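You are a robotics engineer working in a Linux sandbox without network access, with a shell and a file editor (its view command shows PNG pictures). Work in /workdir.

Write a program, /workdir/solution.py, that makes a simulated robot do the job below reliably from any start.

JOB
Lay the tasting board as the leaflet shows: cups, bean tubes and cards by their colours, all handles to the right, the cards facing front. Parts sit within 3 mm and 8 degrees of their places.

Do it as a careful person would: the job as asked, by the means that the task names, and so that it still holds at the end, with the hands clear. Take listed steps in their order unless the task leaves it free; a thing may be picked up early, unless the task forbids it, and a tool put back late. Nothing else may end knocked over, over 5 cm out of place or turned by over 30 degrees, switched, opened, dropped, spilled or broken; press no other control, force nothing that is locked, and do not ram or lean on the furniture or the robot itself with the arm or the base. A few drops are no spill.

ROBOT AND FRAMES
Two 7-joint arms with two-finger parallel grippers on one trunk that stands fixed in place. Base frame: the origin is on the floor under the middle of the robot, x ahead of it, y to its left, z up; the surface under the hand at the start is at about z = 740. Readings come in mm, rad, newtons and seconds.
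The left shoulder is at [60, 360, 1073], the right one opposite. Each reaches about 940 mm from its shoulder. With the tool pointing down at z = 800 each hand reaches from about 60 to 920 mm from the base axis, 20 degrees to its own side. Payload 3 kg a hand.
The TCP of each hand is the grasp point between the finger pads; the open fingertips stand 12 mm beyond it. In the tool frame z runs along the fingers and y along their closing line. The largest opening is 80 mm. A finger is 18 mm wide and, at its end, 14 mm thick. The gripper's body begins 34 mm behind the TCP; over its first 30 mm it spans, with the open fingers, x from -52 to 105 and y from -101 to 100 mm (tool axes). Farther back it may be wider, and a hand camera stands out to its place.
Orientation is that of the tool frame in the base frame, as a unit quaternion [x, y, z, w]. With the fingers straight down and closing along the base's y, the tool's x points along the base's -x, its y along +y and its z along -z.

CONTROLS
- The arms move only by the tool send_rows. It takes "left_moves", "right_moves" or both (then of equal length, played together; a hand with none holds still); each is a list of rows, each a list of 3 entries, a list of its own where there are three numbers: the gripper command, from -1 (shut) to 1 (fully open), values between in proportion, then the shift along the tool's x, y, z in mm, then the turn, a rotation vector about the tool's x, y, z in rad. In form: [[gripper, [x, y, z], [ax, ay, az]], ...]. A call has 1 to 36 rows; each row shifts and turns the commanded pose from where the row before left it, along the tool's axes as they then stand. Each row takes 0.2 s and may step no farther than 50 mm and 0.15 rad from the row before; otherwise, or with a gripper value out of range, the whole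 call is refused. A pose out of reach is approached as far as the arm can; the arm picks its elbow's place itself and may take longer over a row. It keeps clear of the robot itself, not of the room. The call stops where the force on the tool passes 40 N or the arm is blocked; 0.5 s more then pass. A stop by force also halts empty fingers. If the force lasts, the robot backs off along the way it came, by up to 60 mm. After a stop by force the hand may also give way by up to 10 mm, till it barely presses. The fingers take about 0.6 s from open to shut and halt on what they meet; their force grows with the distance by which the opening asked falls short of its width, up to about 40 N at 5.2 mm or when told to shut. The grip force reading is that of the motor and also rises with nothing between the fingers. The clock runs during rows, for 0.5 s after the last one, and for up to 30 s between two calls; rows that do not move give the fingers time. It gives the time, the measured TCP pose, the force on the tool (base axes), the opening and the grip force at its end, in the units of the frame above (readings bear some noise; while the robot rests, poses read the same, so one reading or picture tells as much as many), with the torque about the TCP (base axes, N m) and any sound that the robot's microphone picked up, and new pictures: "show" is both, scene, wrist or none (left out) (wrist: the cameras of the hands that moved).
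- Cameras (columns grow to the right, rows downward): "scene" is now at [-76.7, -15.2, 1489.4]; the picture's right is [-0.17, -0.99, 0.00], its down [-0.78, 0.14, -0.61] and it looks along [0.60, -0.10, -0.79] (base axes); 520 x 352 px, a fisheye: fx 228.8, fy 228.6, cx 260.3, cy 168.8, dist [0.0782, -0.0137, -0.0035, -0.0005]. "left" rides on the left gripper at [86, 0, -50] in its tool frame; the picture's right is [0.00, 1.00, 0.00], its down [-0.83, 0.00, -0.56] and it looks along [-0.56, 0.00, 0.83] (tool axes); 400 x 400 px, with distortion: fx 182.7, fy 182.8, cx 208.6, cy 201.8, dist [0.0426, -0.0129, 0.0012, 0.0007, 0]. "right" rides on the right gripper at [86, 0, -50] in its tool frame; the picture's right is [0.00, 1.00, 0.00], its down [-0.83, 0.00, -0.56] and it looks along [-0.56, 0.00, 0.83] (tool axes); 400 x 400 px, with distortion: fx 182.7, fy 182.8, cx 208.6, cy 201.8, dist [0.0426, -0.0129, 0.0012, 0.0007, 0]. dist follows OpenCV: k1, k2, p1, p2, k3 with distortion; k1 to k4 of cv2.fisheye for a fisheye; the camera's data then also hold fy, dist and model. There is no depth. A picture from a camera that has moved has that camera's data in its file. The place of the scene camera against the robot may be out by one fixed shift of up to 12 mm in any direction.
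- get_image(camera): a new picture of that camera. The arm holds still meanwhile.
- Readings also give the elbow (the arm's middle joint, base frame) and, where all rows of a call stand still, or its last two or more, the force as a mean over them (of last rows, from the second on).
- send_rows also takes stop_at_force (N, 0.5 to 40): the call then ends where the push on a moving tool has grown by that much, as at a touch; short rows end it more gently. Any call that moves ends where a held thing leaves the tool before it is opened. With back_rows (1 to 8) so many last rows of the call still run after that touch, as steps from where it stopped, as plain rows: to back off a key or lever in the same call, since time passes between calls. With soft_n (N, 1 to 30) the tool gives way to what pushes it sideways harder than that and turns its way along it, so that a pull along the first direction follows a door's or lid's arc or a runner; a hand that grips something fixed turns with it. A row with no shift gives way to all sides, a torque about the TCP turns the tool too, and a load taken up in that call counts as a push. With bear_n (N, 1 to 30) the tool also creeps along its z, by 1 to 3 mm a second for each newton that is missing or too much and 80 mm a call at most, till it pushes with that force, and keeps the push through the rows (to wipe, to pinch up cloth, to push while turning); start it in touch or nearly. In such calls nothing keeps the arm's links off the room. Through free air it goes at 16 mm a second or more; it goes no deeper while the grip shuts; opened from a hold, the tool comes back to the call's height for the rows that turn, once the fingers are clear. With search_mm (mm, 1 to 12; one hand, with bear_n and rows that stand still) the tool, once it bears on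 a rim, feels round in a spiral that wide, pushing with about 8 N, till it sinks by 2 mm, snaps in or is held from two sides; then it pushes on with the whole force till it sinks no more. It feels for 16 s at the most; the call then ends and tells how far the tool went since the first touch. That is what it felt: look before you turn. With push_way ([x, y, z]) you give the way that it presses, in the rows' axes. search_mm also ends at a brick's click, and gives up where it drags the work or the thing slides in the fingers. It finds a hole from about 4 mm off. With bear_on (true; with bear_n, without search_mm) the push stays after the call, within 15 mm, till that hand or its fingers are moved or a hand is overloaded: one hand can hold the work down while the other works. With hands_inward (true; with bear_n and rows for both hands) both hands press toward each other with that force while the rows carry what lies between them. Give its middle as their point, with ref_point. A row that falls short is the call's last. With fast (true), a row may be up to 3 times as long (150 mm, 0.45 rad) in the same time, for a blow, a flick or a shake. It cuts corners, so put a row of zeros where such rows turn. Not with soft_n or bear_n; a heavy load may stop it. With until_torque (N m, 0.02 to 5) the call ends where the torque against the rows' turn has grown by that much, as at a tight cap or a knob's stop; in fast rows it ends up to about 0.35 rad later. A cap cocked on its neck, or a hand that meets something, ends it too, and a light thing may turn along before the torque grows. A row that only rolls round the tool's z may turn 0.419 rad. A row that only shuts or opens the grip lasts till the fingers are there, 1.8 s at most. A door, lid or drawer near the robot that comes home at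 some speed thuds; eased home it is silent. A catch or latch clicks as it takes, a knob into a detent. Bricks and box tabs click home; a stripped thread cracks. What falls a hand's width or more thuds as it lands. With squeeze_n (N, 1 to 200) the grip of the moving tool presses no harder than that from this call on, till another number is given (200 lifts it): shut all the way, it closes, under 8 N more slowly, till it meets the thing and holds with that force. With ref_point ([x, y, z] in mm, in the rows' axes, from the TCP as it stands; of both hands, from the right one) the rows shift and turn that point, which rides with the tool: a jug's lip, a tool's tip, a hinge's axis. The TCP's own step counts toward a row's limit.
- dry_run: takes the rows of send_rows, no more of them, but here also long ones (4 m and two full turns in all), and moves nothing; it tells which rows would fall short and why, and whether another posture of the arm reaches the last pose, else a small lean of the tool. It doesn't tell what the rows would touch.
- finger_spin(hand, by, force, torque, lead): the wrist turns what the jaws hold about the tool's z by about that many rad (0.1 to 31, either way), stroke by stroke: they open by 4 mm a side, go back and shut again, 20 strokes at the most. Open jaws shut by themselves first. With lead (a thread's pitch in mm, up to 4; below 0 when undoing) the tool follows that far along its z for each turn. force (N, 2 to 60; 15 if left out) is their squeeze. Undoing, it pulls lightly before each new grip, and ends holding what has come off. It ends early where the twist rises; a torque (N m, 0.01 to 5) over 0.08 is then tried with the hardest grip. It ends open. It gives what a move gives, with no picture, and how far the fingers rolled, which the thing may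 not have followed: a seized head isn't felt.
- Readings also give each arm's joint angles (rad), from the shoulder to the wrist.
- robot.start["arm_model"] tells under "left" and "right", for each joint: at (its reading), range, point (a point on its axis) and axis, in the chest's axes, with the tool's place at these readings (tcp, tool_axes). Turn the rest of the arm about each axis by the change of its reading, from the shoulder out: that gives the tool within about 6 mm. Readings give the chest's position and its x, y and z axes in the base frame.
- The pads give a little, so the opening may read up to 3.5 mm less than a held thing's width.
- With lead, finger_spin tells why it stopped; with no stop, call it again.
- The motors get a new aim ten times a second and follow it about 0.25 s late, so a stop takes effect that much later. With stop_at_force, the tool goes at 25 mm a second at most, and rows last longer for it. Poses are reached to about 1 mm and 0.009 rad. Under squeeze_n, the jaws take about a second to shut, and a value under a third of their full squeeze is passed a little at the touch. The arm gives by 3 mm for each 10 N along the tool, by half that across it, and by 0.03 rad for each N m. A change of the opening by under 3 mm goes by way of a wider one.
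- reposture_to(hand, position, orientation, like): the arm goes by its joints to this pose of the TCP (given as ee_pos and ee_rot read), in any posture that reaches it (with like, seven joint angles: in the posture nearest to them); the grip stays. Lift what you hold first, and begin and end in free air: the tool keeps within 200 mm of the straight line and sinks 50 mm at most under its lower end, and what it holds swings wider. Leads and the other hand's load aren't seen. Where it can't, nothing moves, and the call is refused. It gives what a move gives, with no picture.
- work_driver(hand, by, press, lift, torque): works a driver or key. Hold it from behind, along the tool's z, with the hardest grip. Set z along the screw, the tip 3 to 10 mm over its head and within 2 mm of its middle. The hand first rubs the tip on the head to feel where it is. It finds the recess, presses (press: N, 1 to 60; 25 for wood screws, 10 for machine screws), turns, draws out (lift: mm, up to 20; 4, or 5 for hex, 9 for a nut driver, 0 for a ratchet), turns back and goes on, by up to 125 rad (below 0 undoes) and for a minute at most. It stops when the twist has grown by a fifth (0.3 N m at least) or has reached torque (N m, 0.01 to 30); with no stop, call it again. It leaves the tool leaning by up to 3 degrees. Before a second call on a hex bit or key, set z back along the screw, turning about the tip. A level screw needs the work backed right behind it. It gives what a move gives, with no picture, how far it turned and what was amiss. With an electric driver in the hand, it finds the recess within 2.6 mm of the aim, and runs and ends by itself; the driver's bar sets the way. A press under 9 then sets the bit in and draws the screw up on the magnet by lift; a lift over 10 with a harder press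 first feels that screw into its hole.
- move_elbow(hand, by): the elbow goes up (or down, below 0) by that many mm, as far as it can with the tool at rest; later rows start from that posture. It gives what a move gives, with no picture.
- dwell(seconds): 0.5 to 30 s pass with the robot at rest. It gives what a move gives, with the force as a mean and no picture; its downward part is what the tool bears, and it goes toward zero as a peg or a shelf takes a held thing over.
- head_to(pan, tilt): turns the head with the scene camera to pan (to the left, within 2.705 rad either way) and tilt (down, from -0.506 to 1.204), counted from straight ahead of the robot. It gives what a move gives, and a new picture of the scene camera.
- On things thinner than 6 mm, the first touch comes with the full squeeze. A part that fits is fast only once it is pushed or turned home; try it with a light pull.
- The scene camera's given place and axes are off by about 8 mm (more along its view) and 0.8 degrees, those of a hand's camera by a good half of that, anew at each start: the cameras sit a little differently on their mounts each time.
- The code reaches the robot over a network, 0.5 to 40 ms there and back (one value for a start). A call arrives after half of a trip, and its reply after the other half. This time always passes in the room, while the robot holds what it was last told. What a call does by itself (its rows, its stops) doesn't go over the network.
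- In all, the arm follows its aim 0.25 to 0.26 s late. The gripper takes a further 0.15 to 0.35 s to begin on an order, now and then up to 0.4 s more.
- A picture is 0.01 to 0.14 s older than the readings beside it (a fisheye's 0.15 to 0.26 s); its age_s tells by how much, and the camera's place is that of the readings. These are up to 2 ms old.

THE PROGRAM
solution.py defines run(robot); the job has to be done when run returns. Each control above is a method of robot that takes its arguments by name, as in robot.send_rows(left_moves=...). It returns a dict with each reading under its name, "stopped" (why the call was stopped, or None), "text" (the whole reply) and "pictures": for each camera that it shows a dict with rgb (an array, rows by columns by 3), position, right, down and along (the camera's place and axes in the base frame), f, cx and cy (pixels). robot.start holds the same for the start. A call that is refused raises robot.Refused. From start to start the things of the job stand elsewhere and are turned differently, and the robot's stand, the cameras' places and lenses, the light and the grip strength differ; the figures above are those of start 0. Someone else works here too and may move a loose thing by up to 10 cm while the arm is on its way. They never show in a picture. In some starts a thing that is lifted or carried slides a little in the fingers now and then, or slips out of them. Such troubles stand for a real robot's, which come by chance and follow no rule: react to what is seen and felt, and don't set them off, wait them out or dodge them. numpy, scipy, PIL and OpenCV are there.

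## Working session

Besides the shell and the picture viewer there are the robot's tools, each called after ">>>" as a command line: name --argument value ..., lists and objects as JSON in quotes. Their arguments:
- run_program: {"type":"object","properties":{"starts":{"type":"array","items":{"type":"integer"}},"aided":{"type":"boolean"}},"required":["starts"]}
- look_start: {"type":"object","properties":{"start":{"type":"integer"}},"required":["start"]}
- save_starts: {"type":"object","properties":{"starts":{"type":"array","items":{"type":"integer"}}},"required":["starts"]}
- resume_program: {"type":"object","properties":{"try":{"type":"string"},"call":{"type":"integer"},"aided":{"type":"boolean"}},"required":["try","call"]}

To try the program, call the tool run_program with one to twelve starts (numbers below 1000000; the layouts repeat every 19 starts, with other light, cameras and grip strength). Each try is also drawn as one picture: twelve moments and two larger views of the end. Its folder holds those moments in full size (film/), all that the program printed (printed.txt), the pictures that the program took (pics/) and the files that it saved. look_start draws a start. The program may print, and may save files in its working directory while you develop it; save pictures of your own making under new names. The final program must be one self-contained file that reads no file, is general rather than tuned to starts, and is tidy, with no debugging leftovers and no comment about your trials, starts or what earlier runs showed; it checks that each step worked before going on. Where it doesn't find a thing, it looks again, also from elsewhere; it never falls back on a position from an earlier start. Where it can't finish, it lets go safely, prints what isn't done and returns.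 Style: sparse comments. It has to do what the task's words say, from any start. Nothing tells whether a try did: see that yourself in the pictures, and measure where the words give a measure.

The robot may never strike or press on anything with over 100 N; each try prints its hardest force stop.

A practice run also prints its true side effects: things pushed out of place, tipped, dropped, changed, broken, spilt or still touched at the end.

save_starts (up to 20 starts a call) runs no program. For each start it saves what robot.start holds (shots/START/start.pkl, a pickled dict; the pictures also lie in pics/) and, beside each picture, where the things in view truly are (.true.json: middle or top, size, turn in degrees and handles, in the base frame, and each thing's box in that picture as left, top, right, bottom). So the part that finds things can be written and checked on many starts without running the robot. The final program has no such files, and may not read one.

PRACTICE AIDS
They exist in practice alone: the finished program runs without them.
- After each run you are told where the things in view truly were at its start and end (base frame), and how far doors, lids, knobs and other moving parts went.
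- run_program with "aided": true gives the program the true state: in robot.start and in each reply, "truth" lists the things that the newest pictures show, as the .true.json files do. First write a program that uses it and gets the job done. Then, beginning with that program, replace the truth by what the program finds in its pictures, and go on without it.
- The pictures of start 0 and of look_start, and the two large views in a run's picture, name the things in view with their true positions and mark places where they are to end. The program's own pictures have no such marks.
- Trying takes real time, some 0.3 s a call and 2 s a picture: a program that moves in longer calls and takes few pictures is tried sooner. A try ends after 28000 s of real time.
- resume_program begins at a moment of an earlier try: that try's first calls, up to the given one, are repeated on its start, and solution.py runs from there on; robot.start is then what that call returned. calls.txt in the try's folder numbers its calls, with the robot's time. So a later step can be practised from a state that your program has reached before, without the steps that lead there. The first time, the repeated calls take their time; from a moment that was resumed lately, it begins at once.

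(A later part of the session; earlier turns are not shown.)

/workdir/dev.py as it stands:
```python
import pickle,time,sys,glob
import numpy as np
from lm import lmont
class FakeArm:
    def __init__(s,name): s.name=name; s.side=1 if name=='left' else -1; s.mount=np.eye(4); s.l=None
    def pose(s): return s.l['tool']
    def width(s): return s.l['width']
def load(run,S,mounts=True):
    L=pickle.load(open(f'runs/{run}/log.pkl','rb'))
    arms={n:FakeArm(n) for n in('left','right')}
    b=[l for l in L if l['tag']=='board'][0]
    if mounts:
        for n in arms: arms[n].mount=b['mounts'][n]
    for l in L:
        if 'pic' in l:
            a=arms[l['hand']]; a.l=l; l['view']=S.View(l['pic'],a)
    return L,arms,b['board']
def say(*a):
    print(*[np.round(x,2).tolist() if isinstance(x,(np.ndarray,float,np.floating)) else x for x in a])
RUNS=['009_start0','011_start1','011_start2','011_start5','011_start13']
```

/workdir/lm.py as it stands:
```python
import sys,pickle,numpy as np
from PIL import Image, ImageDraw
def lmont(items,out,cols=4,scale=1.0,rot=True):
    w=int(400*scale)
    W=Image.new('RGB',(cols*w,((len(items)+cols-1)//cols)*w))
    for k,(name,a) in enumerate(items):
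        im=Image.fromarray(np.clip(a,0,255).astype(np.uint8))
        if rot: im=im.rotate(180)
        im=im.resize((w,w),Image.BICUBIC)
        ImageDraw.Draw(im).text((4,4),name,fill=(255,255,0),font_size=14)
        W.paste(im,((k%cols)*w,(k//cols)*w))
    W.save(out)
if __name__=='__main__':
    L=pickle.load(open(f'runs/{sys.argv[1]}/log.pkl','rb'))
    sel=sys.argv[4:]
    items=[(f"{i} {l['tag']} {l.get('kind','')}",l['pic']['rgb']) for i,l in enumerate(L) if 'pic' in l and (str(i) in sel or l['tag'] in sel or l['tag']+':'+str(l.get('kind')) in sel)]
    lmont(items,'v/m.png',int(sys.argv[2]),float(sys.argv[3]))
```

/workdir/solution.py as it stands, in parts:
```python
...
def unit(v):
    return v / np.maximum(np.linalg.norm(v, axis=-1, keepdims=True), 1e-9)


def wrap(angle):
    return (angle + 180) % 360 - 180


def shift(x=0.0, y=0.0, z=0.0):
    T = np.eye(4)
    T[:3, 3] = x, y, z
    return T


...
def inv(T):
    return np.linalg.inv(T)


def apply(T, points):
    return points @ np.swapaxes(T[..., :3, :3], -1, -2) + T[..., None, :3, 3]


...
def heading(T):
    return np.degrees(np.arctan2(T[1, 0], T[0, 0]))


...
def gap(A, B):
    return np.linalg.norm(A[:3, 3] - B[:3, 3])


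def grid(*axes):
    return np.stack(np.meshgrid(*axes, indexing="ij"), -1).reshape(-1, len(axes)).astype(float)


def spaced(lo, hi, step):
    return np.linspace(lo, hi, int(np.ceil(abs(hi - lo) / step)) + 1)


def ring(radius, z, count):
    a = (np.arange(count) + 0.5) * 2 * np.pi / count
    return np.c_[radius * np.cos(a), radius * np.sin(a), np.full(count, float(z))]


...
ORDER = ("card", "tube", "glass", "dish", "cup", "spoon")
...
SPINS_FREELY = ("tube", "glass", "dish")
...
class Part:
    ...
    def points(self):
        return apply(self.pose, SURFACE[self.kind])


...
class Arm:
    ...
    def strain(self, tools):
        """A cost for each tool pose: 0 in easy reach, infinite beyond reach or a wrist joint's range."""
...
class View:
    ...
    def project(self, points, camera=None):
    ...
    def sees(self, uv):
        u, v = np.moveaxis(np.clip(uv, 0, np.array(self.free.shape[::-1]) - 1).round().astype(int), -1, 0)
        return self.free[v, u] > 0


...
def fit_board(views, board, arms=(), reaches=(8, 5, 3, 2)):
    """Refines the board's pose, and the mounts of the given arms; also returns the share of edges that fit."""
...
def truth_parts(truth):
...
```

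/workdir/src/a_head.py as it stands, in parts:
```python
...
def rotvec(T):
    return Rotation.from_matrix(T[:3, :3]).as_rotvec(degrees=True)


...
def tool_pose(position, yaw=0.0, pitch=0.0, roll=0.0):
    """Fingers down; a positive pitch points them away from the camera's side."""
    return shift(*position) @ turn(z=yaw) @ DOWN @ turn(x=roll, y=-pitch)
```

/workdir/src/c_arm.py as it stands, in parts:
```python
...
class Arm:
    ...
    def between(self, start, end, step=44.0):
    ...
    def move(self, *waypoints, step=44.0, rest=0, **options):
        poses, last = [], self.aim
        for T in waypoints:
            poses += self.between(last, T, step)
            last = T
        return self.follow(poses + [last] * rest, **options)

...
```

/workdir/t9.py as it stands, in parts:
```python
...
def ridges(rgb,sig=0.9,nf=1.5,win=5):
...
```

View /workdir/v/m.png

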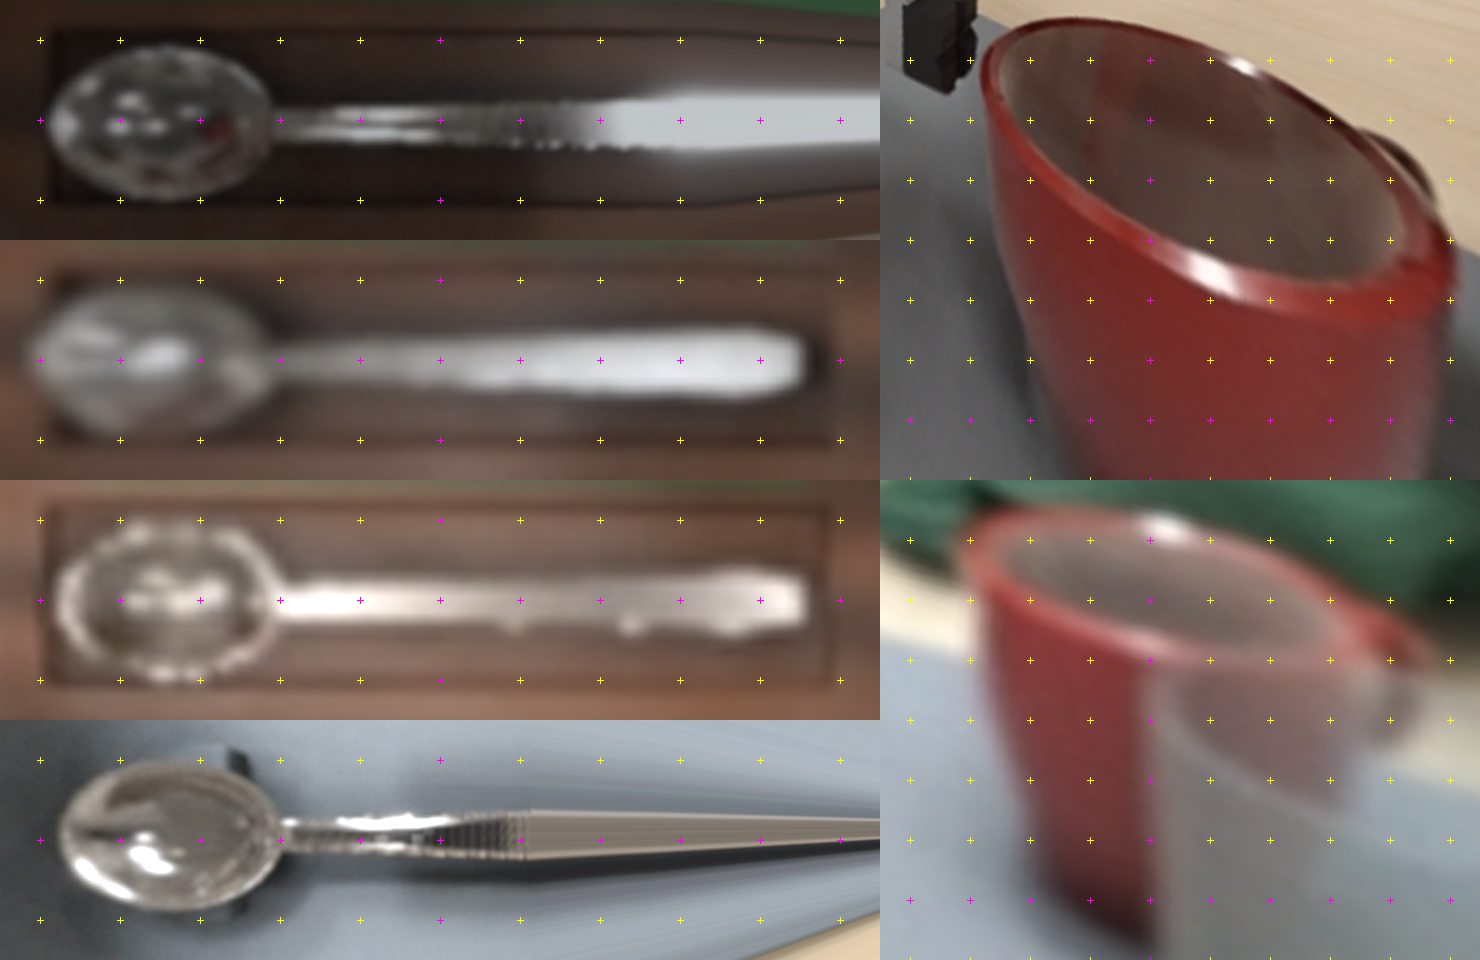

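```bash
cd /workdir && cat > exp/vis0.py <<'EOF'
OUTLINE, CREASE, CLEAR = 0, 1, 2

def mesh_edges(rings, modes, painted, step):
    """Rows of middle, vector, left and right face normal, mode, left and right paint for a stack of rings."""
    rings = np.asarray(rings, float)
    round_, up = np.roll(rings, -1, 1) - rings, np.diff(rings, axis=0)
    normals = unit(np.cross(round_[:-1] + round_[1:], up))
    rows = []
    def add(start, vector, stride, *rest):
        count = max(round(np.linalg.norm(vector) / stride), 1)
        rows.extend(np.hstack([start + vector * (k + 0.5) / count, vector / count, *rest]) for k in range(count))
    for i, j in np.ndindex(normals.shape[:2]):
        if normals[i, j - 1] @ normals[i, j] < 0.9999:
            add(rings[i, j], up[i, j], 1.5 * step, normals[i, j - 1], normals[i, j], OUTLINE, painted[i], painted[i])
        if i:
            add(rings[i, j], round_[i, j], step, normals[i, j], normals[i - 1, j], modes[i], painted[i], painted[i - 1])
    return np.array(rows)

def lathe(profile, step, squash=1.0, x=0.0):
    """The profile lists radius, height, the ring's mode and whether the next band is painted."""
    count = int(np.clip(2 * np.pi * max(p[0] for p in profile) / step, 8, 36))
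    rings = [ring(r / np.cos(np.pi / count) ** 0.7, z, count) * [1, squash, 1] + [x, 0, 0] for r, z, _, _ in profile]
    return mesh_edges(rings, [p[2] for p in profile], [p[3] for p in profile], step)

def rod(path, paint, step):
    """The path lists x, z, half the width and half the thickness."""
    path = np.array(path, float)
    way = unit(np.gradient(path[:, :2], axis=0))
    c, s, _ = ring(1, 0, 6 if step > 8 else 10).T
    rings = [np.c_[x + dz * t * c, w * s, z - dx * t * c] for (x, z, w, t), (dx, dz) in zip(path, way)]
    return mesh_edges(rings, [OUTLINE] * len(path), [paint] * len(path), step)

PAR = dict(
 card=dict(w=30, h=62, lw=26, l0=23, l1=56, t=1),
 tube=dict(r=11, rc=10, b0=42, b1=73, top=86, rb=11, g=74),
 glass=dict(r0=19.5, r1=23.2, h=72, ri=21.5, zb=6, rbi=18),
 dish=dict(r0=21.5, r1=25, h=41.5, ri=22.5, rm=23.3),
 cup=dict(r0=18.5, r1=22.5, r2=26, r3=27.5, h=51, ri=24.5, hi=52, hx=33, hz=35.5, ha=10, hb=9, hw=3, ht=3),
 spoon=dict(a=13.5, sq=0.66, x=-32.5, zr=5.5, z0=4, z1=3, w0=2, w1=4, xe=46),
)
def model(kind, step, P=None):
    p = type('P', (), P or PAR[kind])
    if kind == "card":
        def frame(x, z0, z1, y): return [(-x, y, z0), (-x, y, z1), (x, y, z1), (x, y, z0)]
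        rings = [frame(1, 30, 32, -p.t), frame(p.lw, p.l0, p.l1, -p.t), frame(p.w, 0, p.h, -p.t), frame(p.w, 0, p.h, p.t), frame(1, 30, 32, p.t)]
        rows = mesh_edges(rings, [0, CREASE, OUTLINE, OUTLINE], [0, 1, 1, 1], step)
    elif kind == "tube":
        rows = lathe([(1, 0, 0, 0), (p.r, 0, OUTLINE, 0), (p.rb, p.b0, CREASE, 1), (p.rb, p.b1, CREASE, 0), (p.rc, p.top, CREASE, 0), (1, p.top, 0, 0)], step)
    elif kind == "glass":
        rows = lathe([(1, p.zb, 0, 0), (p.r0, 0, CLEAR, 0), (p.r1, p.h, CLEAR, 0), (1, p.h, 0, 0)], step)
        for r, z in ((p.ri, p.h), (p.rbi, p.zb)):
            rows = np.r_[rows, lathe([(r + 1, z, 0, 0), (r, z, CLEAR, 0), (r - 1, z, 0, 0)], step)]
    elif kind == "dish":
        rows = lathe([(1, 0, 0, 0), (p.r0, 0, OUTLINE, 0), (p.rm, 20, OUTLINE, 0), (p.r1, p.h, CREASE, 0), (p.ri, p.h, CREASE, 0), (1, p.h, 0, 0)], step)
    elif kind == "cup":
        rows = lathe([(1, 0, 0, 0), (p.r0, 0, OUTLINE, 1), (p.r1, 15, OUTLINE, 1), (p.r2, 32, OUTLINE, 1), (p.r3, p.h, OUTLINE, 1), (p.ri, p.hi, CREASE, 0), (1, p.hi, 0, 0)], step)
        a = np.radians(spaced(-115, 115, 6 * step))
        rows = np.r_[rows, rod(np.c_[p.hx + p.ha * np.cos(a), p.hz + p.hb * np.sin(a), np.full((len(a), 2), (p.hw, p.ht))], 1, step)]
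    else:
        rows = lathe([(1, 0, 0, 0), (p.a * .6, 1.2, OUTLINE, 0), (p.a, p.zr, CREASE, 0), (1, p.zr, 0, 0)], step, p.sq, p.x)
        rows = np.r_[rows, rod([(-19, p.z0, p.w0, 1), (38, p.z1, p.w1, 1), (p.xe - 1, p.z1, p.w1 - 1.3, 1), (p.xe, p.z1, 0.3, 0.3)], 0, step)]
    return rows.astype(np.float32)

def sample(image, uv, method=cv2.INTER_LINEAR):
    flat = np.zeros((-(-max(uv.size, 2) // 2048) * 1024, 2), np.float32)
    flat[:uv.size // 2] = uv.reshape(-1, 2)
    values = cv2.remap(image, flat.reshape(-1, 1024, 2), None, method, borderMode=cv2.BORDER_REPLICATE)
    return values.reshape(-1, *image.shape[2:])[:uv.size // 2].reshape(*uv.shape[:-1], *image.shape[2:])

def blur(image, sigma): return cv2.GaussianBlur(image, (0, 0), sigma)

def prepare(v, white):
    ln = np.log(v.rgb + 12)
    layers = np.dstack([blur(ln.mean(2), 0.8), blur(ln[..., ::2] - ln[..., 1:2], 1.1)])
    gx, gy = cv2.Scharr(layers, -1, 1, 0), cv2.Scharr(layers, -1, 0, 1)
    Z = np.dstack([(gx * gx - gy * gy).sum(2), 2 * (gx * gy).sum(2)])
    energy = np.linalg.norm(Z, axis=2)
    Z /= (blur(cv2.dilate(energy, np.ones((5, 5))), 1) + 9 * np.percentile(energy, 25))[..., None]
    Z *= v.free[..., None]
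    Z -= blur(Z, 4)
    v.ridges = {0: Z * 1.4, 1: blur(Z, 1.0) * 2.0, 2: blur(Z, 1.8) * 3.2}
    ln = np.log(blur(v.rgb, 0.6) + 4)
    a, b = np.moveaxis(ln[..., ::2] - ln[..., 1:2] - white, -1, 0).astype(np.float32)
    v.ab = a, b
    v.paint = {k: np.clip(x / 0.2, 0, 1) for k, x in dict(red=np.minimum(a - 0.15, a + 1.5 * b - 0.08), green=np.minimum(-a - 0.04, -b - 0.3 * a - 0.02),
        blue=np.minimum(b, 0.5 * b - a) - 0.09, cork=2 * np.minimum(-b - 0.6 * a - 0.08, a - 0.1)).items()}

def lens(v, x, y, z):
    z = 1 / np.maximum(z, 5)
    x, y = x * z, y * z
    k1, k2, p1, p2 = map(float, v.dist[:4])
    r2 = np.minimum(x * x + y * y, 3)
    gain = 1 + r2 * (k1 + k2 * r2) + 2 * p1 * np.clip(y, -2, 2) + 2 * p2 * np.clip(x, -2, 2)
    return np.stack([(x * gain + p2 * r2) * float(v.focal[0]) + float(v.centre[0]), (y * gain + p1 * r2) * float(v.focal[1]) + float(v.centre[1])], -1)

def evidence(v, E, colour, poses, level, draw=None):
    """Sum of support, and length in pixels, of the edges that the view shows at each pose."""
    M = (inv(v.camera) @ poses).astype(np.float32)
    eye = -np.einsum("nij,ni->nj", M[:, :3, :3], M[:, :3, 3])
    left, right = (eye @ n.T > (n * E[:, :3]).sum(1) for n in (E[:, 6:9], E[:, 9:12]))
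    i, j = np.nonzero((left ^ right) | (left & (E[:, 12] == CREASE)) | (E[:, 12] == CLEAR))
    M, rows = M[i, :3], E[j]
    middle = np.einsum("nij,nj->in", M[:, :, :3], rows[:, :3]) + M[:, :, 3].T
    uv = lens(v, *middle)
    along = (lens(v, *(middle + np.einsum("nij,nj->in", M[:, :, :3], rows[:, 3:6]) / 8)) - uv) * 8
    length = np.hypot(*along.T) + 1e-6
    c, s = along.T / length
    ridge = sample(v.ridges[level], uv)
    support = ridge[:, 0] * (s * s - c * c) - ridge[:, 1] * 2 * c * s
    if colour:
        side = np.c_[s, -c] * (1.2 + 0.5 * level)
        polarity = rows[:, 13] * left[i, j] - rows[:, 14] * right[i, j]
        support = 0.6 * support + 0.6 * polarity * (sample(v.paint[colour], uv + side) - sample(v.paint[colour], uv - side))
    length *= sample(v.free, uv, cv2.INTER_NEAREST)
    if draw is not None: draw.append((uv, along, support, length))
    return np.bincount(i, support * length, len(poses)), np.bincount(i, length, len(poses))

def score(E, colour, poses, views, level):
    support, length = np.sum([evidence(v, E, colour, poses, level) for v in views], 0)
    return support / (length + 40)

def nudged(pose, frame, x):
    D = np.tile(np.eye(4), (len(x), 1, 1))
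    D[:, :3, :3], D[:, :3, 3] = Rotation.from_rotvec(x[:, 3:], degrees=True).as_matrix(), x[:, :3]
    return frame @ D @ inv(frame) @ pose

def refine(E, colour, pose, views, frame, spread, levels=(2, 2, 1, 1, 1, 0, 0, 0, 0), count=160):
    random = np.random.default_rng(0)
    spread = np.array(spread, float)
    mean, cov = np.zeros(6), np.eye(6)
    for level in levels:
        x = mean + random.standard_normal((count, 6)) @ np.linalg.cholesky(cov + 1e-5 * np.eye(6)).T * (spread > 0)
        x[0] = mean
        value = score(E, colour, nudged(pose, frame, x * spread), views, level) - 0.004 * (x * x).sum(1)
        best = x[np.argsort(-value)[:count // 10]]
        weights = np.arange(len(best), 0, -1.0) ** 2
        mean = weights @ best / weights.sum()
        cov = 0.1 * cov + 0.9 * np.cov(best.T)
    pose = nudged(pose, frame, mean[None] * spread)
    return pose[0], score(E, colour, pose, views, 0)[0]

def white_of(views, board):
    P = apply(board, grid(spaced(-180, 180, 6), [-8, -4, 0, 60], [0])); c = []
    for v in views:
        uv = v.project(P); c.append(sample(v.rgb, uv)[v.sees(uv)])
    ln = np.log(np.concatenate(c) + 4)
    return np.median(ln[:, ::2] - ln[:, 1:2], 0) - [0.30, -0.16]
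EOF
cat > t11.py <<'EOF'
from dev import *
import solution as S
from solution import *
exec(open('exp/vis0.py').read())
import io,contextlib
def instances(runs):
    out=[]
    for run in runs:
        L,arms,board=load(run,S)
        base=[l for l in L if l['tag'] in('cal','survey')]
        board,q=fit_board([l['view'] for l in base],board,list(arms.values()),reaches=(3,2))
        white={h:white_of([l['view'] for l in base if l['hand']==h],board) for h in arms}
        dz=shift(z=board[2,3]-764)
        parts=[]
        with contextlib.redirect_stdout(io.StringIO()):
          for l in base:
            for n in truth_parts(l['truth']):
                if not any(o.kind==n.kind and gap(o.pose,n.pose)<5 for o in parts): parts.append(n)
          for l in L:
            if l['tag'] in('cal','survey','hover','at','lifted'): prepare(l['view'],white[l['hand']])
          for p in parts:
            vs=[l['view'] for l in base if l['view'].sees(l['view'].project(p.points())).mean()>.7]
            near=[l['view'] for l in L if l['tag'] in('hover','at') and l['kind']==p.kind and any(n.kind==p.kind and gap(n.pose,p.pose)<1 for n in truth_parts(l['truth'])) and np.linalg.norm((l['tool']-p.pose)[:2,3])<45]
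            out.append(dict(run=run,p=p,pose=dz@p.pose,vs=vs,near=near))
    return out
def overlay(v,E,colour,pose,size=300):
    d=[]; evidence(v,E,colour,pose[None],0,d); uv,al,su,le=d[0]
    c=(uv.min(0)+uv.max(0))/2; k=size/(np.ptp(uv,axis=0).max()*1.25+6)
    A=np.array([[k,0,size/2-k*c[0]],[0,k,size/2-k*c[1]]]); im=cv2.warpAffine(v.rgb,A,(size,size),flags=cv2.INTER_CUBIC); im=np.clip(im*220/np.percentile(im,98),0,255).astype(np.uint8)
    for p,a,s,l in zip(uv,al,su,le):
        if l>0: q=(p-c)*k+size/2; cv2.line(im,tuple(((q-a*k*.2)*16).astype(int).tolist()),tuple(((q+a*k*.2)*16).astype(int).tolist()),(255,255,0) if s>.25 else (255,0,255),1,cv2.LINE_AA,4)
    return im
if __name__=='__main__':
    I=instances(['009_start0','011_start5']); items=[]
    for kind in ORDER:
        E=model(kind,4); print(kind,len(E),len(model(kind,12)))
        for k,it in enumerate([i for i in I if i['p'].kind==kind]):
            p=it['p']; t=time.time(); Ek=E[E[:,2]>14] if kind in('card','tube') else E
            T,s=refine(Ek,p.colour,it['pose'],it['vs'],it['pose'],(3,3,3,0,0,0 if kind in SPINS_FREELY else 6))
            T2,s2=refine(Ek,p.colour,it['pose'],it['near'],it['pose'],(3,3,3,0,0,0 if kind in SPINS_FREELY else 6)) if it['near'] else (T,0)
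            say('  ',str(p),len(it['vs']),(T-it['pose'])[:3,3],wrap(heading(T)-heading(p.pose)),s*100,'|',len(it['near']),(T2-it['pose'])[:3,3],wrap(heading(T2)-heading(p.pose)),s2*100,time.time()-t)
            if k==0 or k==3: items+=[(str(p),overlay(v,Ek,p.colour,X)) for v,X in [(it['vs'][0],T)]+[(v,T2) for v in it['near'][:2]]]
    lmont(items,'v/m.png',6,0.75)
EOF
python t11.py
```

```text
card 170 58
   red card 5 [0.3, 0.5, 0.6] 0.1 58.5 | 2 [0.3, 1.8, 0.9] -0.5 61.8 0.1
   green card 9 [0.6, 0.0, 0.0] -0.2 63.2 | 2 [-0.3, -1.0, -6.6] 0.2 61.8 0.2
   blue card 6 [0.7, 0.6, -0.2] -0.1 59.1 | 2 [-0.6, -0.3, -7.3] -0.7 56.8 0.1
   red card 5 [-0.2, 2.5, 1.7] 0.9 61.5 | 2 [-0.2, -3.4, 3.0] 0.1 43.1 0.1
   green card 5 [0.1, 0.3, -0.3] -0.2 80.5 | 2 [-0.9, -2.7, 0.6] 0.1 54.7 0.2
   blue card 3 [0.0, -0.6, -0.3] -0.1 34.9 | 2 [-1.0, 0.1, -3.5] -1.5 54.4 0.1
tube 306 72
   red tube 4 [0.5, 0.8, 3.3] 0.0 41.7 | 2 [4.1, 1.2, -1.1] 0.0 36.6 0.1
   green tube 5 [0.3, 0.6, 2.0] 0.0 37.5 | 2 [2.7, 0.1, -1.7] 0.0 33.0 0.2
   blue tube 3 [0.5, 0.5, 1.9] 0.0 38.1 | 2 [3.2, 0.1, -2.2] 0.0 34.8 0.1
   red tube 3 [-0.6, 0.4, 2.4] 0.0 43.8 | 0 [-0.6, 0.4, 2.4] 0.0 0 0.1
   green tube 5 [-1.2, 0.1, 2.0] 0.0 46.4 | 0 [-1.2, 0.1, 2.0] 0.0 0 0.1
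   blue tube 4 [-1.0, 0.3, 2.0] 0.0 42.3 | 0 [-1.0, 0.3, 2.0] 0.0 0 0.1
glass 676 104
   glass 4 [-0.3, 0.1, 1.0] 0.0 35.9 | 2 [-0.9, 0.8, 0.5] 0.0 23.4 0.3
   glass 4 [-0.5, -0.4, -0.0] 0.0 31.6 | 2 [-0.8, -0.9, 0.6] 0.0 25.4 0.2
   glass 7 [0.1, 0.9, 0.1] 0.0 35.8 | 2 [-0.8, 0.3, 1.3] 0.0 30.7 0.3
   glass 2 [-0.7, 1.2, 0.8] 0.0 42.8 | 2 [-1.1, 0.8, 1.1] 0.0 34.2 0.1
   glass 5 [-0.9, 0.9, -0.1] 0.0 22.5 | 2 [-0.8, 0.7, 0.7] 0.0 34.5 0.2
   glass 3 [-0.6, 0.4, 0.2] 0.0 26.4 | 2 [-1.0, 0.3, 0.9] 0.0 34.7 0.1
dish 396 78
   dish 1 [3.3, -0.6, -4.8] 0.0 24.4 | 2 [0.3, 0.3, 1.2] 0.0 24.7 0.1
   dish 4 [1.0, 0.7, -0.7] 0.0 18.7 | 0 [1.0, 0.7, -0.7] 0.0 0 0.1
cup 730 168
   red cup 4 [1.0, 0.3, 2.1] 0.5 48.2 | 2 [0.0, 0.7, 1.4] -1.5 36.3 0.2
   green cup 4 [0.4, 0.3, 1.4] 0.5 50.6 | 2 [-0.1, -0.6, 1.4] 0.2 52.0 0.2
   blue cup 4 [1.2, 0.1, 1.5] 0.1 47.2 | 2 [1.2, 0.7, 1.4] -0.2 57.8 0.2
   red cup 4 [-0.3, 0.0, 1.6] -0.4 54.3 | 0 [-0.3, 0.0, 1.6] -0.4 0 0.1
   green cup 3 [-0.4, -0.3, 1.7] -0.8 55.0 | 2 [-0.8, -0.9, 1.7] -0.2 52.9 0.1
   blue cup 6 [0.2, -0.3, 1.5] -0.3 50.6 | 2 [-0.2, -0.0, 1.0] -0.1 55.6 0.2
spoon 224 74
   spoon 5 [0.6, 0.7, -0.1] 0.9 18.3 | 0 [0.6, 0.7, -0.1] 0.9 0 0.1
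   spoon 3 [0.9, 1.2, 1.1] -0.2 24.0 | 2 [2.7, 0.6, 2.1] 0.2 46.0 0.1
   spoon 3 [0.9, 0.8, 0.5] 0.3 22.1 | 2 [2.3, 0.6, 1.6] 0.3 44.0 0.1
   spoon 4 [-1.1, 0.5, -1.5] 1.1 26.0 | 0 [-1.1, 0.5, -1.5] 1.1 0 0.0
   spoon 5 [0.3, 0.4, -0.7] 0.4 31.9 | 0 [0.3, 0.4, -0.7] 0.4 0 0.1
   spoon 3 [0.5, 0.6, -0.2] 0.3 34.6 | 2 [1.5, 0.3, 1.2] 0.3 41.9 0.1
```

View /workdir/v/m.png

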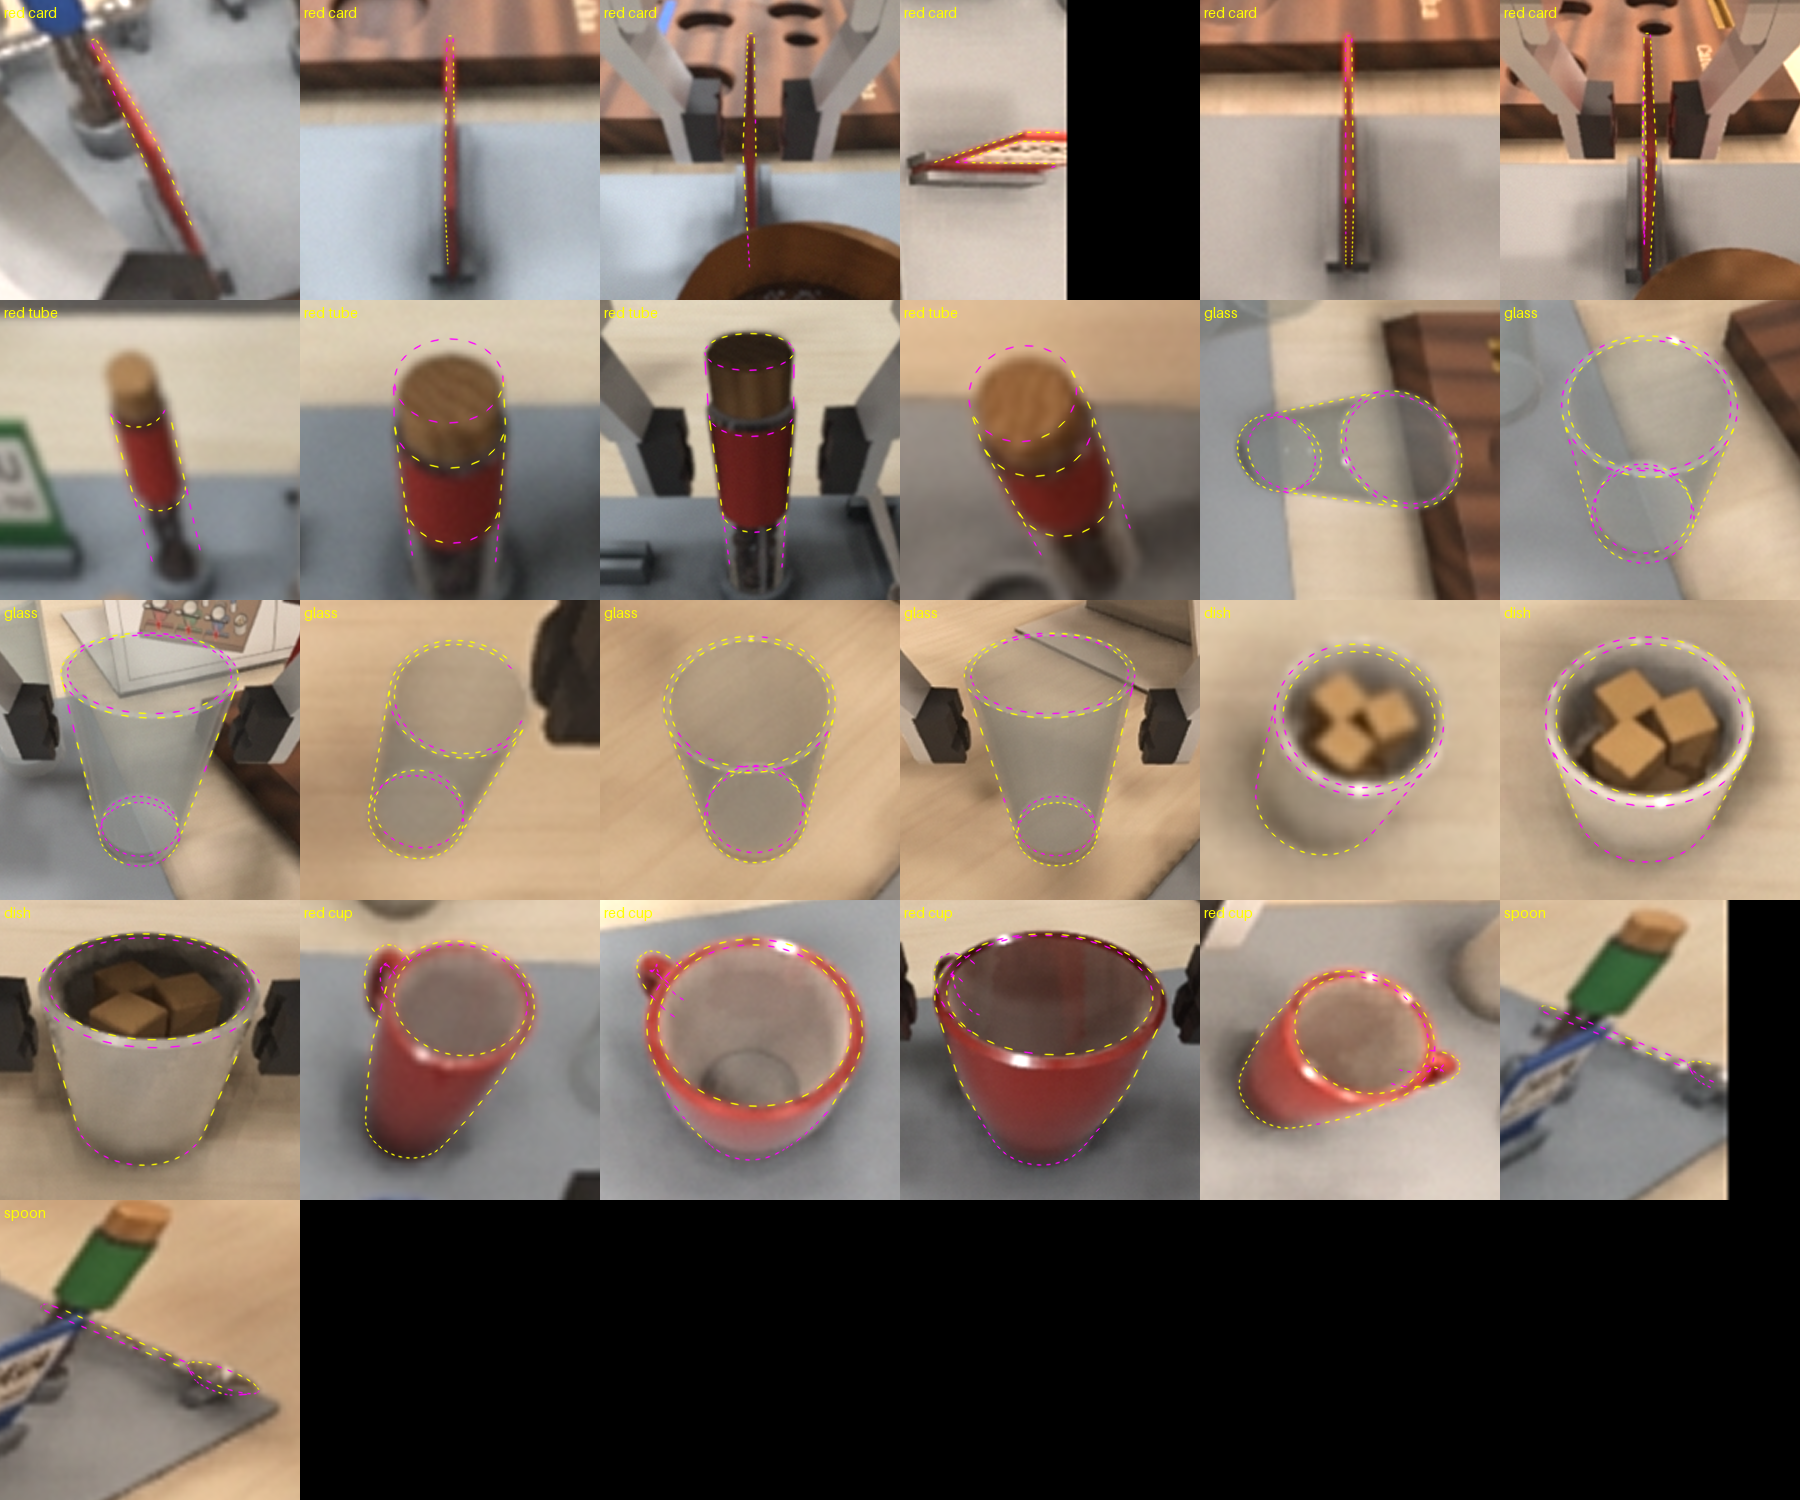

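```bash
cd /workdir && cat > t12.py <<'EOF'
from t11 import *
I=instances(['009_start0','011_start2','011_start13'])
PAR['tube'].update(b0=45,b1=74,top=86,r=10.5,rb=11,rc=9.5); PAR['glass'].update(zb=3,rbi=17.5)
for kind in sys.argv[1:]:
    its=[i for i in I if i['p'].kind==kind]; P=PAR[kind]
    def M(P):
        E=model(kind,4,P); return E[E[:,2]>14] if kind in('card','tube') else E
    for rnd in range(3):
        E=M(P)
        for it in its:
            it['T'],s=refine(E,it['p'].colour,it['pose'],it['vs']+it['near'],it['pose'],(1.5,1.5,0,0,0,0 if kind in SPINS_FREELY else 3),levels=(1,0,0,0,0),count=80)
        def f(P):
            E=M(P); return np.mean([score(E,it['p'].colour,it['T'][None],vs,0)[0] for it in its for vs in (it['vs'],it['near']) if vs])
        best=f(P)
        for k in P:
            if (kind,k) in(('card','t'),('card','h'),('card','w')): continue
            for d in (1,-1,.4,-.4,.15,-.15) if k!='sq' else (.02,-.02):
                for _ in range(4):
                    Q=dict(P); Q[k]=round(P[k]+d,2); v=f(Q)
                    if v>best+2e-4: best=v; P[k]=Q[k]
                    else: break
        print(kind,round(best,3),P,flush=True)
    say('  bias',np.mean([(it['T']-it['pose'])[:2,3] for it in its],0),np.std([(it['T']-it['pose'])[:2,3] for it in its],0))
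EOF
(python t12.py card tube glass > o1.txt &  python t12.py dish cup spoon > o2.txt; wait); cat o1.txt o2.txt
```

```text
card 0.626 {'w': 30, 'h': 62, 'lw': 25.6, 'l0': 23.4, 'l1': 56.85, 't': 1}
card 0.629 {'w': 30, 'h': 62, 'lw': 25.6, 'l0': 23.4, 'l1': 56.85, 't': 1}
card 0.629 {'w': 30, 'h': 62, 'lw': 25.6, 'l0': 23.4, 'l1': 56.85, 't': 1}
  bias [-0.2, 0.5] [0.4, 0.6]
tube 0.458 {'r': 11.3, 'rc': 9.25, 'b0': 46, 'b1': 74.85, 'top': 86, 'rb': 11, 'g': 74}
tube 0.463 {'r': 11.3, 'rc': 9.25, 'b0': 46, 'b1': 74.85, 'top': 86, 'rb': 10.85, 'g': 74}
tube 0.467 {'r': 11.45, 'rc': 9.4, 'b0': 46, 'b1': 74.85, 'top': 85.85, 'rb': 10.85, 'g': 74}
  bias [0.1, 0.6] [0.5, 0.5]
glass 0.33 {'r0': 19.75, 'r1': 23.35, 'h': 72.4, 'ri': 21.5, 'zb': -3.2, 'rbi': 18.9}
glass 0.359 {'r0': 19.75, 'r1': 23.5, 'h': 72.55, 'ri': 21.5, 'zb': -0.2, 'rbi': 19.75}
glass 0.365 {'r0': 19.6, 'r1': 23.5, 'h': 72.55, 'ri': 21.35, 'zb': 0.8, 'rbi': 20.0}
  bias [-0.2, 0.6] [0.5, 0.7]
dish 0.231 {'r0': 21.5, 'r1': 25.4, 'h': 42.1, 'ri': 22.05, 'rm': 23.3}
dish 0.258 {'r0': 21.35, 'r1': 25.25, 'h': 42.1, 'ri': 21.8, 'rm': 23.15}
dish 0.266 {'r0': 21.35, 'r1': 25.25, 'h': 42.1, 'ri': 21.8, 'rm': 23.15}
  bias [0.1, 0.8] [0.4, 0.6]
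cup 0.595 {'r0': 16.5, 'r1': 21.1, 'r2': 24.6, 'r3': 28.5, 'h': 51.15, 'ri': 24.65, 'hi': 52, 'hx': 32, 'hz': 36.1, 'ha': 9.4, 'hb': 10, 'hw': 3.15, 'ht': 3.15}
cup 0.614 {'r0': 16.5, 'r1': 20.3, 'r2': 24.2, 'r3': 28.5, 'h': 51.15, 'ri': 24.65, 'hi': 52.15, 'hx': 32, 'hz': 36.1, 'ha': 9.0, 'hb': 10, 'hw': 3.15, 'ht': 3.55}
cup 0.617 {'r0': 16.5, 'r1': 20.3, 'r2': 24.2, 'r3': 28.5, 'h': 51.15, 'ri': 24.65, 'hi': 52.15, 'hx': 32, 'hz': 35.95, 'ha': 8.6, 'hb': 9.6, 'hw': 3.15, 'ht': 3.95}
  bias [0.6, 0.3] [0.4, 0.4]
spoon 0.298 {'a': 13.65, 'sq': 0.66, 'x': -32.5, 'zr': 5.65, 'z0': 2.6, 'z1': 2.6, 'w0': 2.4, 'w1': 4.15, 'xe': 47}
spoon 0.303 {'a': 13.65, 'sq': 0.66, 'x': -32.5, 'zr': 5.65, 'z0': 2.6, 'z1': 2.2, 'w0': 2.4, 'w1': 4.15, 'xe': 47.4}
spoon 0.303 {'a': 13.65, 'sq': 0.66, 'x': -32.5, 'zr': 5.65, 'z0': 2.6, 'z1': 2.2, 'w0': 2.4, 'w1': 4.15, 'xe': 47.4}
  bias [-0.1, 0.6] [0.7, 0.3]
```

```bash
cd /workdir && cat > exp/dry.py <<'EOF'


import pickle, time
def run(robot):
    arms = [Arm(robot,'left'), Arm(robot,'right')]
    for a in arms: a.move(tool_pose((420, 470*a.side, 1080)))
    rng = np.random.default_rng(int(robot.start['left_ee_pos'][0]*10))
    a = arms[0]; a.move(tool_pose((520, 250, 950)))
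    out = []; t0 = time.time()
    for k in range(700):
        T = tool_pose((rng.uniform(280,830), rng.uniform(-300,620), rng.uniform(760,860)), rng.uniform(-180,180), rng.uniform(-80,80) if k%3 else rng.uniform(-30,30))
        U = shift(z=80) @ T
        poses = a.between(a.aim, U); n = len(poses)
        poses = poses[n%4::4][:-1] + [U, T]
        rows, last = [], a.aim
        for P in poses:
            s = inv(last) @ P; rows.append([1.0, s[:3,3].tolist(), np.radians(rotvec(s)).tolist()]); last = P
        try: r = robot.dry_run(left_moves=rows)
        except Exception as e: r = dict(text=repr(e))
        out.append((T, len(rows), {k:v for k,v in r.items() if k!='pictures'}))
        if time.time()-t0 > 400: break
    pickle.dump((out, robot.start['arm_model'], a.reply), open('dry.pkl','wb'))
    print(len(out), time.time()-t0)
EOF
cat src/a_head.py src/b_things.py src/c_arm.py exp/dry.py > solution.py
```

```text
(no output)
```

>>> run_program --starts '[0,1,2]' --aided true

```text
start 0: the program ran to its end; ended at 16 s after 703 calls; force stops 0; side effects: none; picture: runs/012_start0/film.png
truly, at the start (base frame, mm): tasting board middle [592.0, -52.0, 752.0], turned -89.0 degrees; red origin card middle [590.0, -316.0, 779.0], turned -90.0 degrees; red bean tube middle [700.0, -395.0, 791.0], turned -90.0 degrees; small water glass middle [622.0, 220.0, 784.0], turned 174.0 degrees; red tasting cup middle [683.0, 354.0, 774.0], turned 35.0 degrees; tasting spoon middle [477.0, -454.0, 759.0], turned 0.0 degrees; green origin card middle [710.0, -316.0, 779.0], turned -90.0 degrees; green bean tube middle [490.0, -395.0, 791.0], turned -90.0 degrees; small water glass middle [698.0, 260.0, 784.0], turned -35.0 degrees;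 green tasting cup middle [471.0, 371.0, 774.0], turned -108.0 degrees; tasting spoon middle [595.0, -454.0, 759.0], turned 0.0 degrees; blue origin card middle [470.0, -316.0, 779.0], turned -90.0 degrees; blue bean tube middle [595.0, -395.0, 791.0], turned -90.0 degrees; small water glass middle [436.0, 152.0, 776.0], turned -162.0 degrees; blue tasting cup middle [570.0, 368.0, 774.0], turned -58.0 degrees; tasting spoon middle [713.0, -454.0, 759.0], turned 0.0 degrees
truly, at the end (base frame, mm): tasting board middle [592.0, -52.0, 752.0], turned -89.0 degrees; red origin card middle [590.0, -316.0, 779.0], turned -90.0 degrees; red bean tube middle [700.0, -395.0, 791.0], turned -90.0 degrees; small water glass middle [622.0, 220.0, 784.0], turned 174.0 degrees; red tasting cup middle [683.0, 354.0, 774.0], turned 35.0 degrees; tasting spoon middle [477.0, -454.0, 759.0], turned 0.0 degrees; green origin card middle [710.0, -316.0, 779.0], turned -90.0 degrees; green bean tube middle [490.0, -395.0, 791.0], turned -90.0 degrees; small water glass middle [698.0, 260.0, 784.0], turned -35.0 degrees; green tasting cup middle [471.0, 371.0, 774.0], turned -108.0 degrees; tasting spoon middle [595.0, -454.0, 759.0], turned 0.0 degrees; blue origin card middle [470.0, -316.0, 779.0], turned -90.0 degrees; blue bean tube middle [595.0, -395.0, 791.0], turned -90.0 degrees; small water glass middle [436.0, 152.0, 776.0], turned -162.0 degrees; blue tasting cup middle [570.0, 368.0, 774.0], turned -58.0 degrees; tasting spoon middle [713.0, -454.0, 759.0], turned 0.0 degrees
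700 117.19111657142639

start 1: the program ran to its end; ended at 17 s after 703 calls; force stops 0; side effects: none; picture: runs/012_start1/film.png
truly, at the start (base frame, mm): tasting board middle [556.0, 25.0, 752.0], turned -91.0 degrees; red origin card middle [527.0, -260.0, 779.0], turned -89.0 degrees; red bean tube middle [638.0, -338.0, 791.0], turned -89.0 degrees; small water glass middle [388.0, 31.0, 776.0], turned -65.0 degrees; red tasting cup middle [610.0, 394.0, 774.0], turned -70.0 degrees; tasting spoon middle [415.0, -399.0, 759.0], turned 1.0 degrees; green origin card middle [647.0, -259.0, 779.0], turned -89.0 degrees; green bean tube middle [428.0, -340.0, 791.0], turned -89.0 degrees; small water glass middle [709.0, 267.0, 784.0], turned 77.0 degrees; green tasting cup middle [421.0, 394.0, 774.0], turned -105.0 degrees; tasting spoon middle [533.0, -398.0, 759.0], turned 1.0 degrees; blue origin card middle [407.0, -261.0, 779.0], turned -89.0 degrees; blue bean tube middle [533.0, -339.0, 791.0], turned -89.0 degrees; small water glass middle [508.0, 517.0, 776.0], turned -62.0 degrees; blue tasting cup middle [520.0, 395.0, 774.0], turned -55.0 degrees; tasting spoon middle [651.0, -396.0, 759.0], turned 1.0 degrees
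truly, at the end (base frame, mm): tasting board middle [556.0, 25.0, 752.0], turned -91.0 degrees; red origin card middle [527.0, -260.0, 779.0], turned -89.0 degrees; red bean tube middle [638.0, -338.0, 791.0], turned -89.0 degrees; small water glass middle [388.0, 31.0, 776.0], turned -65.0 degrees; red tasting cup middle [610.0, 394.0, 774.0], turned -70.0 degrees; tasting spoon middle [415.0, -399.0, 759.0], turned 1.0 degrees; green origin card middle [647.0, -259.0, 779.0], turned -89.0 degrees; green bean tube middle [428.0, -340.0, 791.0], turned -89.0 degrees; small water glass middle [709.0, 267.0, 784.0], turned 77.0 degrees; green tasting cup middle [421.0, 394.0, 774.0], turned -105.0 degrees; tasting spoon middle [533.0, -398.0, 759.0], turned 1.0 degrees; blue origin card middle [407.0, -261.0, 779.0], turned -89.0 degrees; blue bean tube middle [533.0, -339.0, 791.0], turned -89.0 degrees; small water glass middle [508.0, 517.0, 776.0], turned -62.0 degrees; blue tasting cup middle [520.0, 395.0, 774.0], turned -55.0 degrees; tasting spoon middle [651.0, -396.0, 759.0], turned 1.0 degrees
700 115.16438245773315

start 2: the program ran to its end; ended at 17 s after 703 calls; force stops 0; side effects: none; picture: runs/012_start2/film.png
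truly, at the start (base frame, mm): tasting board middle [469.0, -44.0, 752.0], turned -91.0 degrees; red origin card middle [482.0, -323.0, 779.0], turned -86.0 degrees; red bean tube middle [597.0, -395.0, 791.0], turned -86.0 degrees; small water glass middle [335.0, 265.0, 784.0], turned 37.0 degrees; red tasting cup middle [550.0, 365.0, 774.0], turned -70.0 degrees; tasting spoon middle [378.0, -468.0, 759.0], turned 4.0 degrees; green origin card middle [602.0, -315.0, 779.0], turned -86.0 degrees; green bean tube middle [388.0, -408.0, 791.0], turned -86.0 degrees; small water glass middle [521.0, 273.0, 784.0], turned 177.0 degrees; green tasting cup middle [361.0, 365.0, 774.0], turned -105.0 degrees; tasting spoon middle [496.0, -460.0, 759.0], turned 4.0 degrees; blue origin card middle [363.0, -330.0, 779.0], turned -86.0 degrees; blue bean tube middle [492.0, -401.0, 791.0], turned -86.0 degrees; small water glass middle [316.0, 94.0, 776.0], turned -80.0 degrees; blue tasting cup middle [460.0, 366.0, 774.0], turned -55.0 degrees; tasting spoon middle [614.0, -453.0, 759.0], turned 4.0 degrees
truly, at the end (base frame, mm): tasting board middle [469.0, -44.0, 752.0], turned -91.0 degrees; red origin card middle [482.0, -323.0, 779.0], turned -86.0 degrees; red bean tube middle [597.0, -395.0, 791.0], turned -86.0 degrees; small water glass middle [335.0, 265.0, 784.0], turned 37.0 degrees; red tasting cup middle [550.0, 365.0, 774.0], turned -70.0 degrees; tasting spoon middle [378.0, -468.0, 759.0], turned 4.0 degrees; green origin card middle [602.0, -315.0, 779.0], turned -86.0 degrees; green bean tube middle [388.0, -408.0, 791.0], turned -86.0 degrees; small water glass middle [521.0, 273.0, 784.0], turned 177.0 degrees; green tasting cup middle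 [361.0, 365.0, 774.0], turned -105.0 degrees; tasting spoon middle [496.0, -460.0, 759.0], turned 4.0 degrees; blue origin card middle [363.0, -330.0, 779.0], turned -86.0 degrees; blue bean tube middle [492.0, -401.0, 791.0], turned -86.0 degrees; small water glass middle [316.0, 94.0, 776.0], turned -80.0 degrees; blue tasting cup middle [460.0, 366.0, 774.0], turned -55.0 degrees; tasting spoon middle [614.0, -453.0, 759.0], turned 4.0 degrees
700 116.05803847312927
```

```bash
cd /workdir && cat > t13.py <<'EOF'
from solution import *
import pickle,re,collections
D=[]
for s in (0,1,2):
    out,model,reply=pickle.load(open(f'runs/012_start{s}/dry.pkl','rb')); D+=out
print(D[0][2].keys())
C=collections.Counter(re.sub(r'-?[\d.]+','#',d[2]['text'])[:420] for d in D)
for k,v in C.most_common(9): print(v,k,'\n')
print({k:np.round(v,3).tolist() for k,v in model['left'].items()})
class R: pass
r=R(); r.start=dict(reply,arm_model=model); a=Arm(r,'left')
ok=np.array(['short' not in d[2]['text'] for d in D]); st=np.array([max(a.strain(d[0])[0],a.strain(shift(z=80)@d[0])[0]) for d in D])
for lo,hi in((0,1e-6),(1e-6,.5),(.5,5),(5,np.inf)): m=(st>=lo)&(st<=hi); print(lo,hi,m.sum(),ok[m].mean())
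EOF
python t13.py
```

```text
dict_keys(['stopped', 'text', 'every row is in reach', 'truth'])
1683 every row is in reach 

186 left hand would fall short: row #, # (row #: the arm is stretched; short by # mm and # rad; no clear posture reaches the last pose from here) 

69 left hand would fall short: row #, # (row #: the arm is stretched; short by # mm and # rad; no clear posture reaches the last pose from here; it does with the tool turned by [#, #, #] rad about the base axes) 

34 left hand would fall short: row #, #, # (row #: the arm is stretched; short by # mm and # rad; no clear posture reaches the last pose from here) 

18 left hand would fall short: row #, # (row #: joint # at its end (# is at the shoulder); short by # mm and # rad; another posture of the arm reaches the last pose) 

17 left hand would fall short: row #, # (row #: joint #, # at its end (# is at the shoulder); short by # mm and # rad; another posture of the arm reaches the last pose) 

16 left hand would fall short: row #, # (row #: the arm would meet the robot's body; short by # mm and # rad; another posture of the arm reaches the last pose) 

10 left hand would fall short: row #, # (row #: joint # at its end (# is at the shoulder); short by # mm and # rad; no clear posture reaches the last pose from here; it does with the tool turned by [#, #, #] rad about the base axes) 

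10 left hand would fall short: row #, #, #, # (row #: the arm is stretched; short by # mm and # rad; no clear posture reaches the last pose from here) 
Traceback (most recent call last):
  File "/workdir/t13.py", line 9, in <module>
    print({k:np.round(v,3).tolist() for k,v in model['left'].items()})
             ~~~~~~~~^^^^^
numpy._core._exceptions._UFuncOutputCastingError: Cannot cast ufunc 'multiply' output from dtype('float64') to dtype('bool') with casting rule 'same_kind'
```

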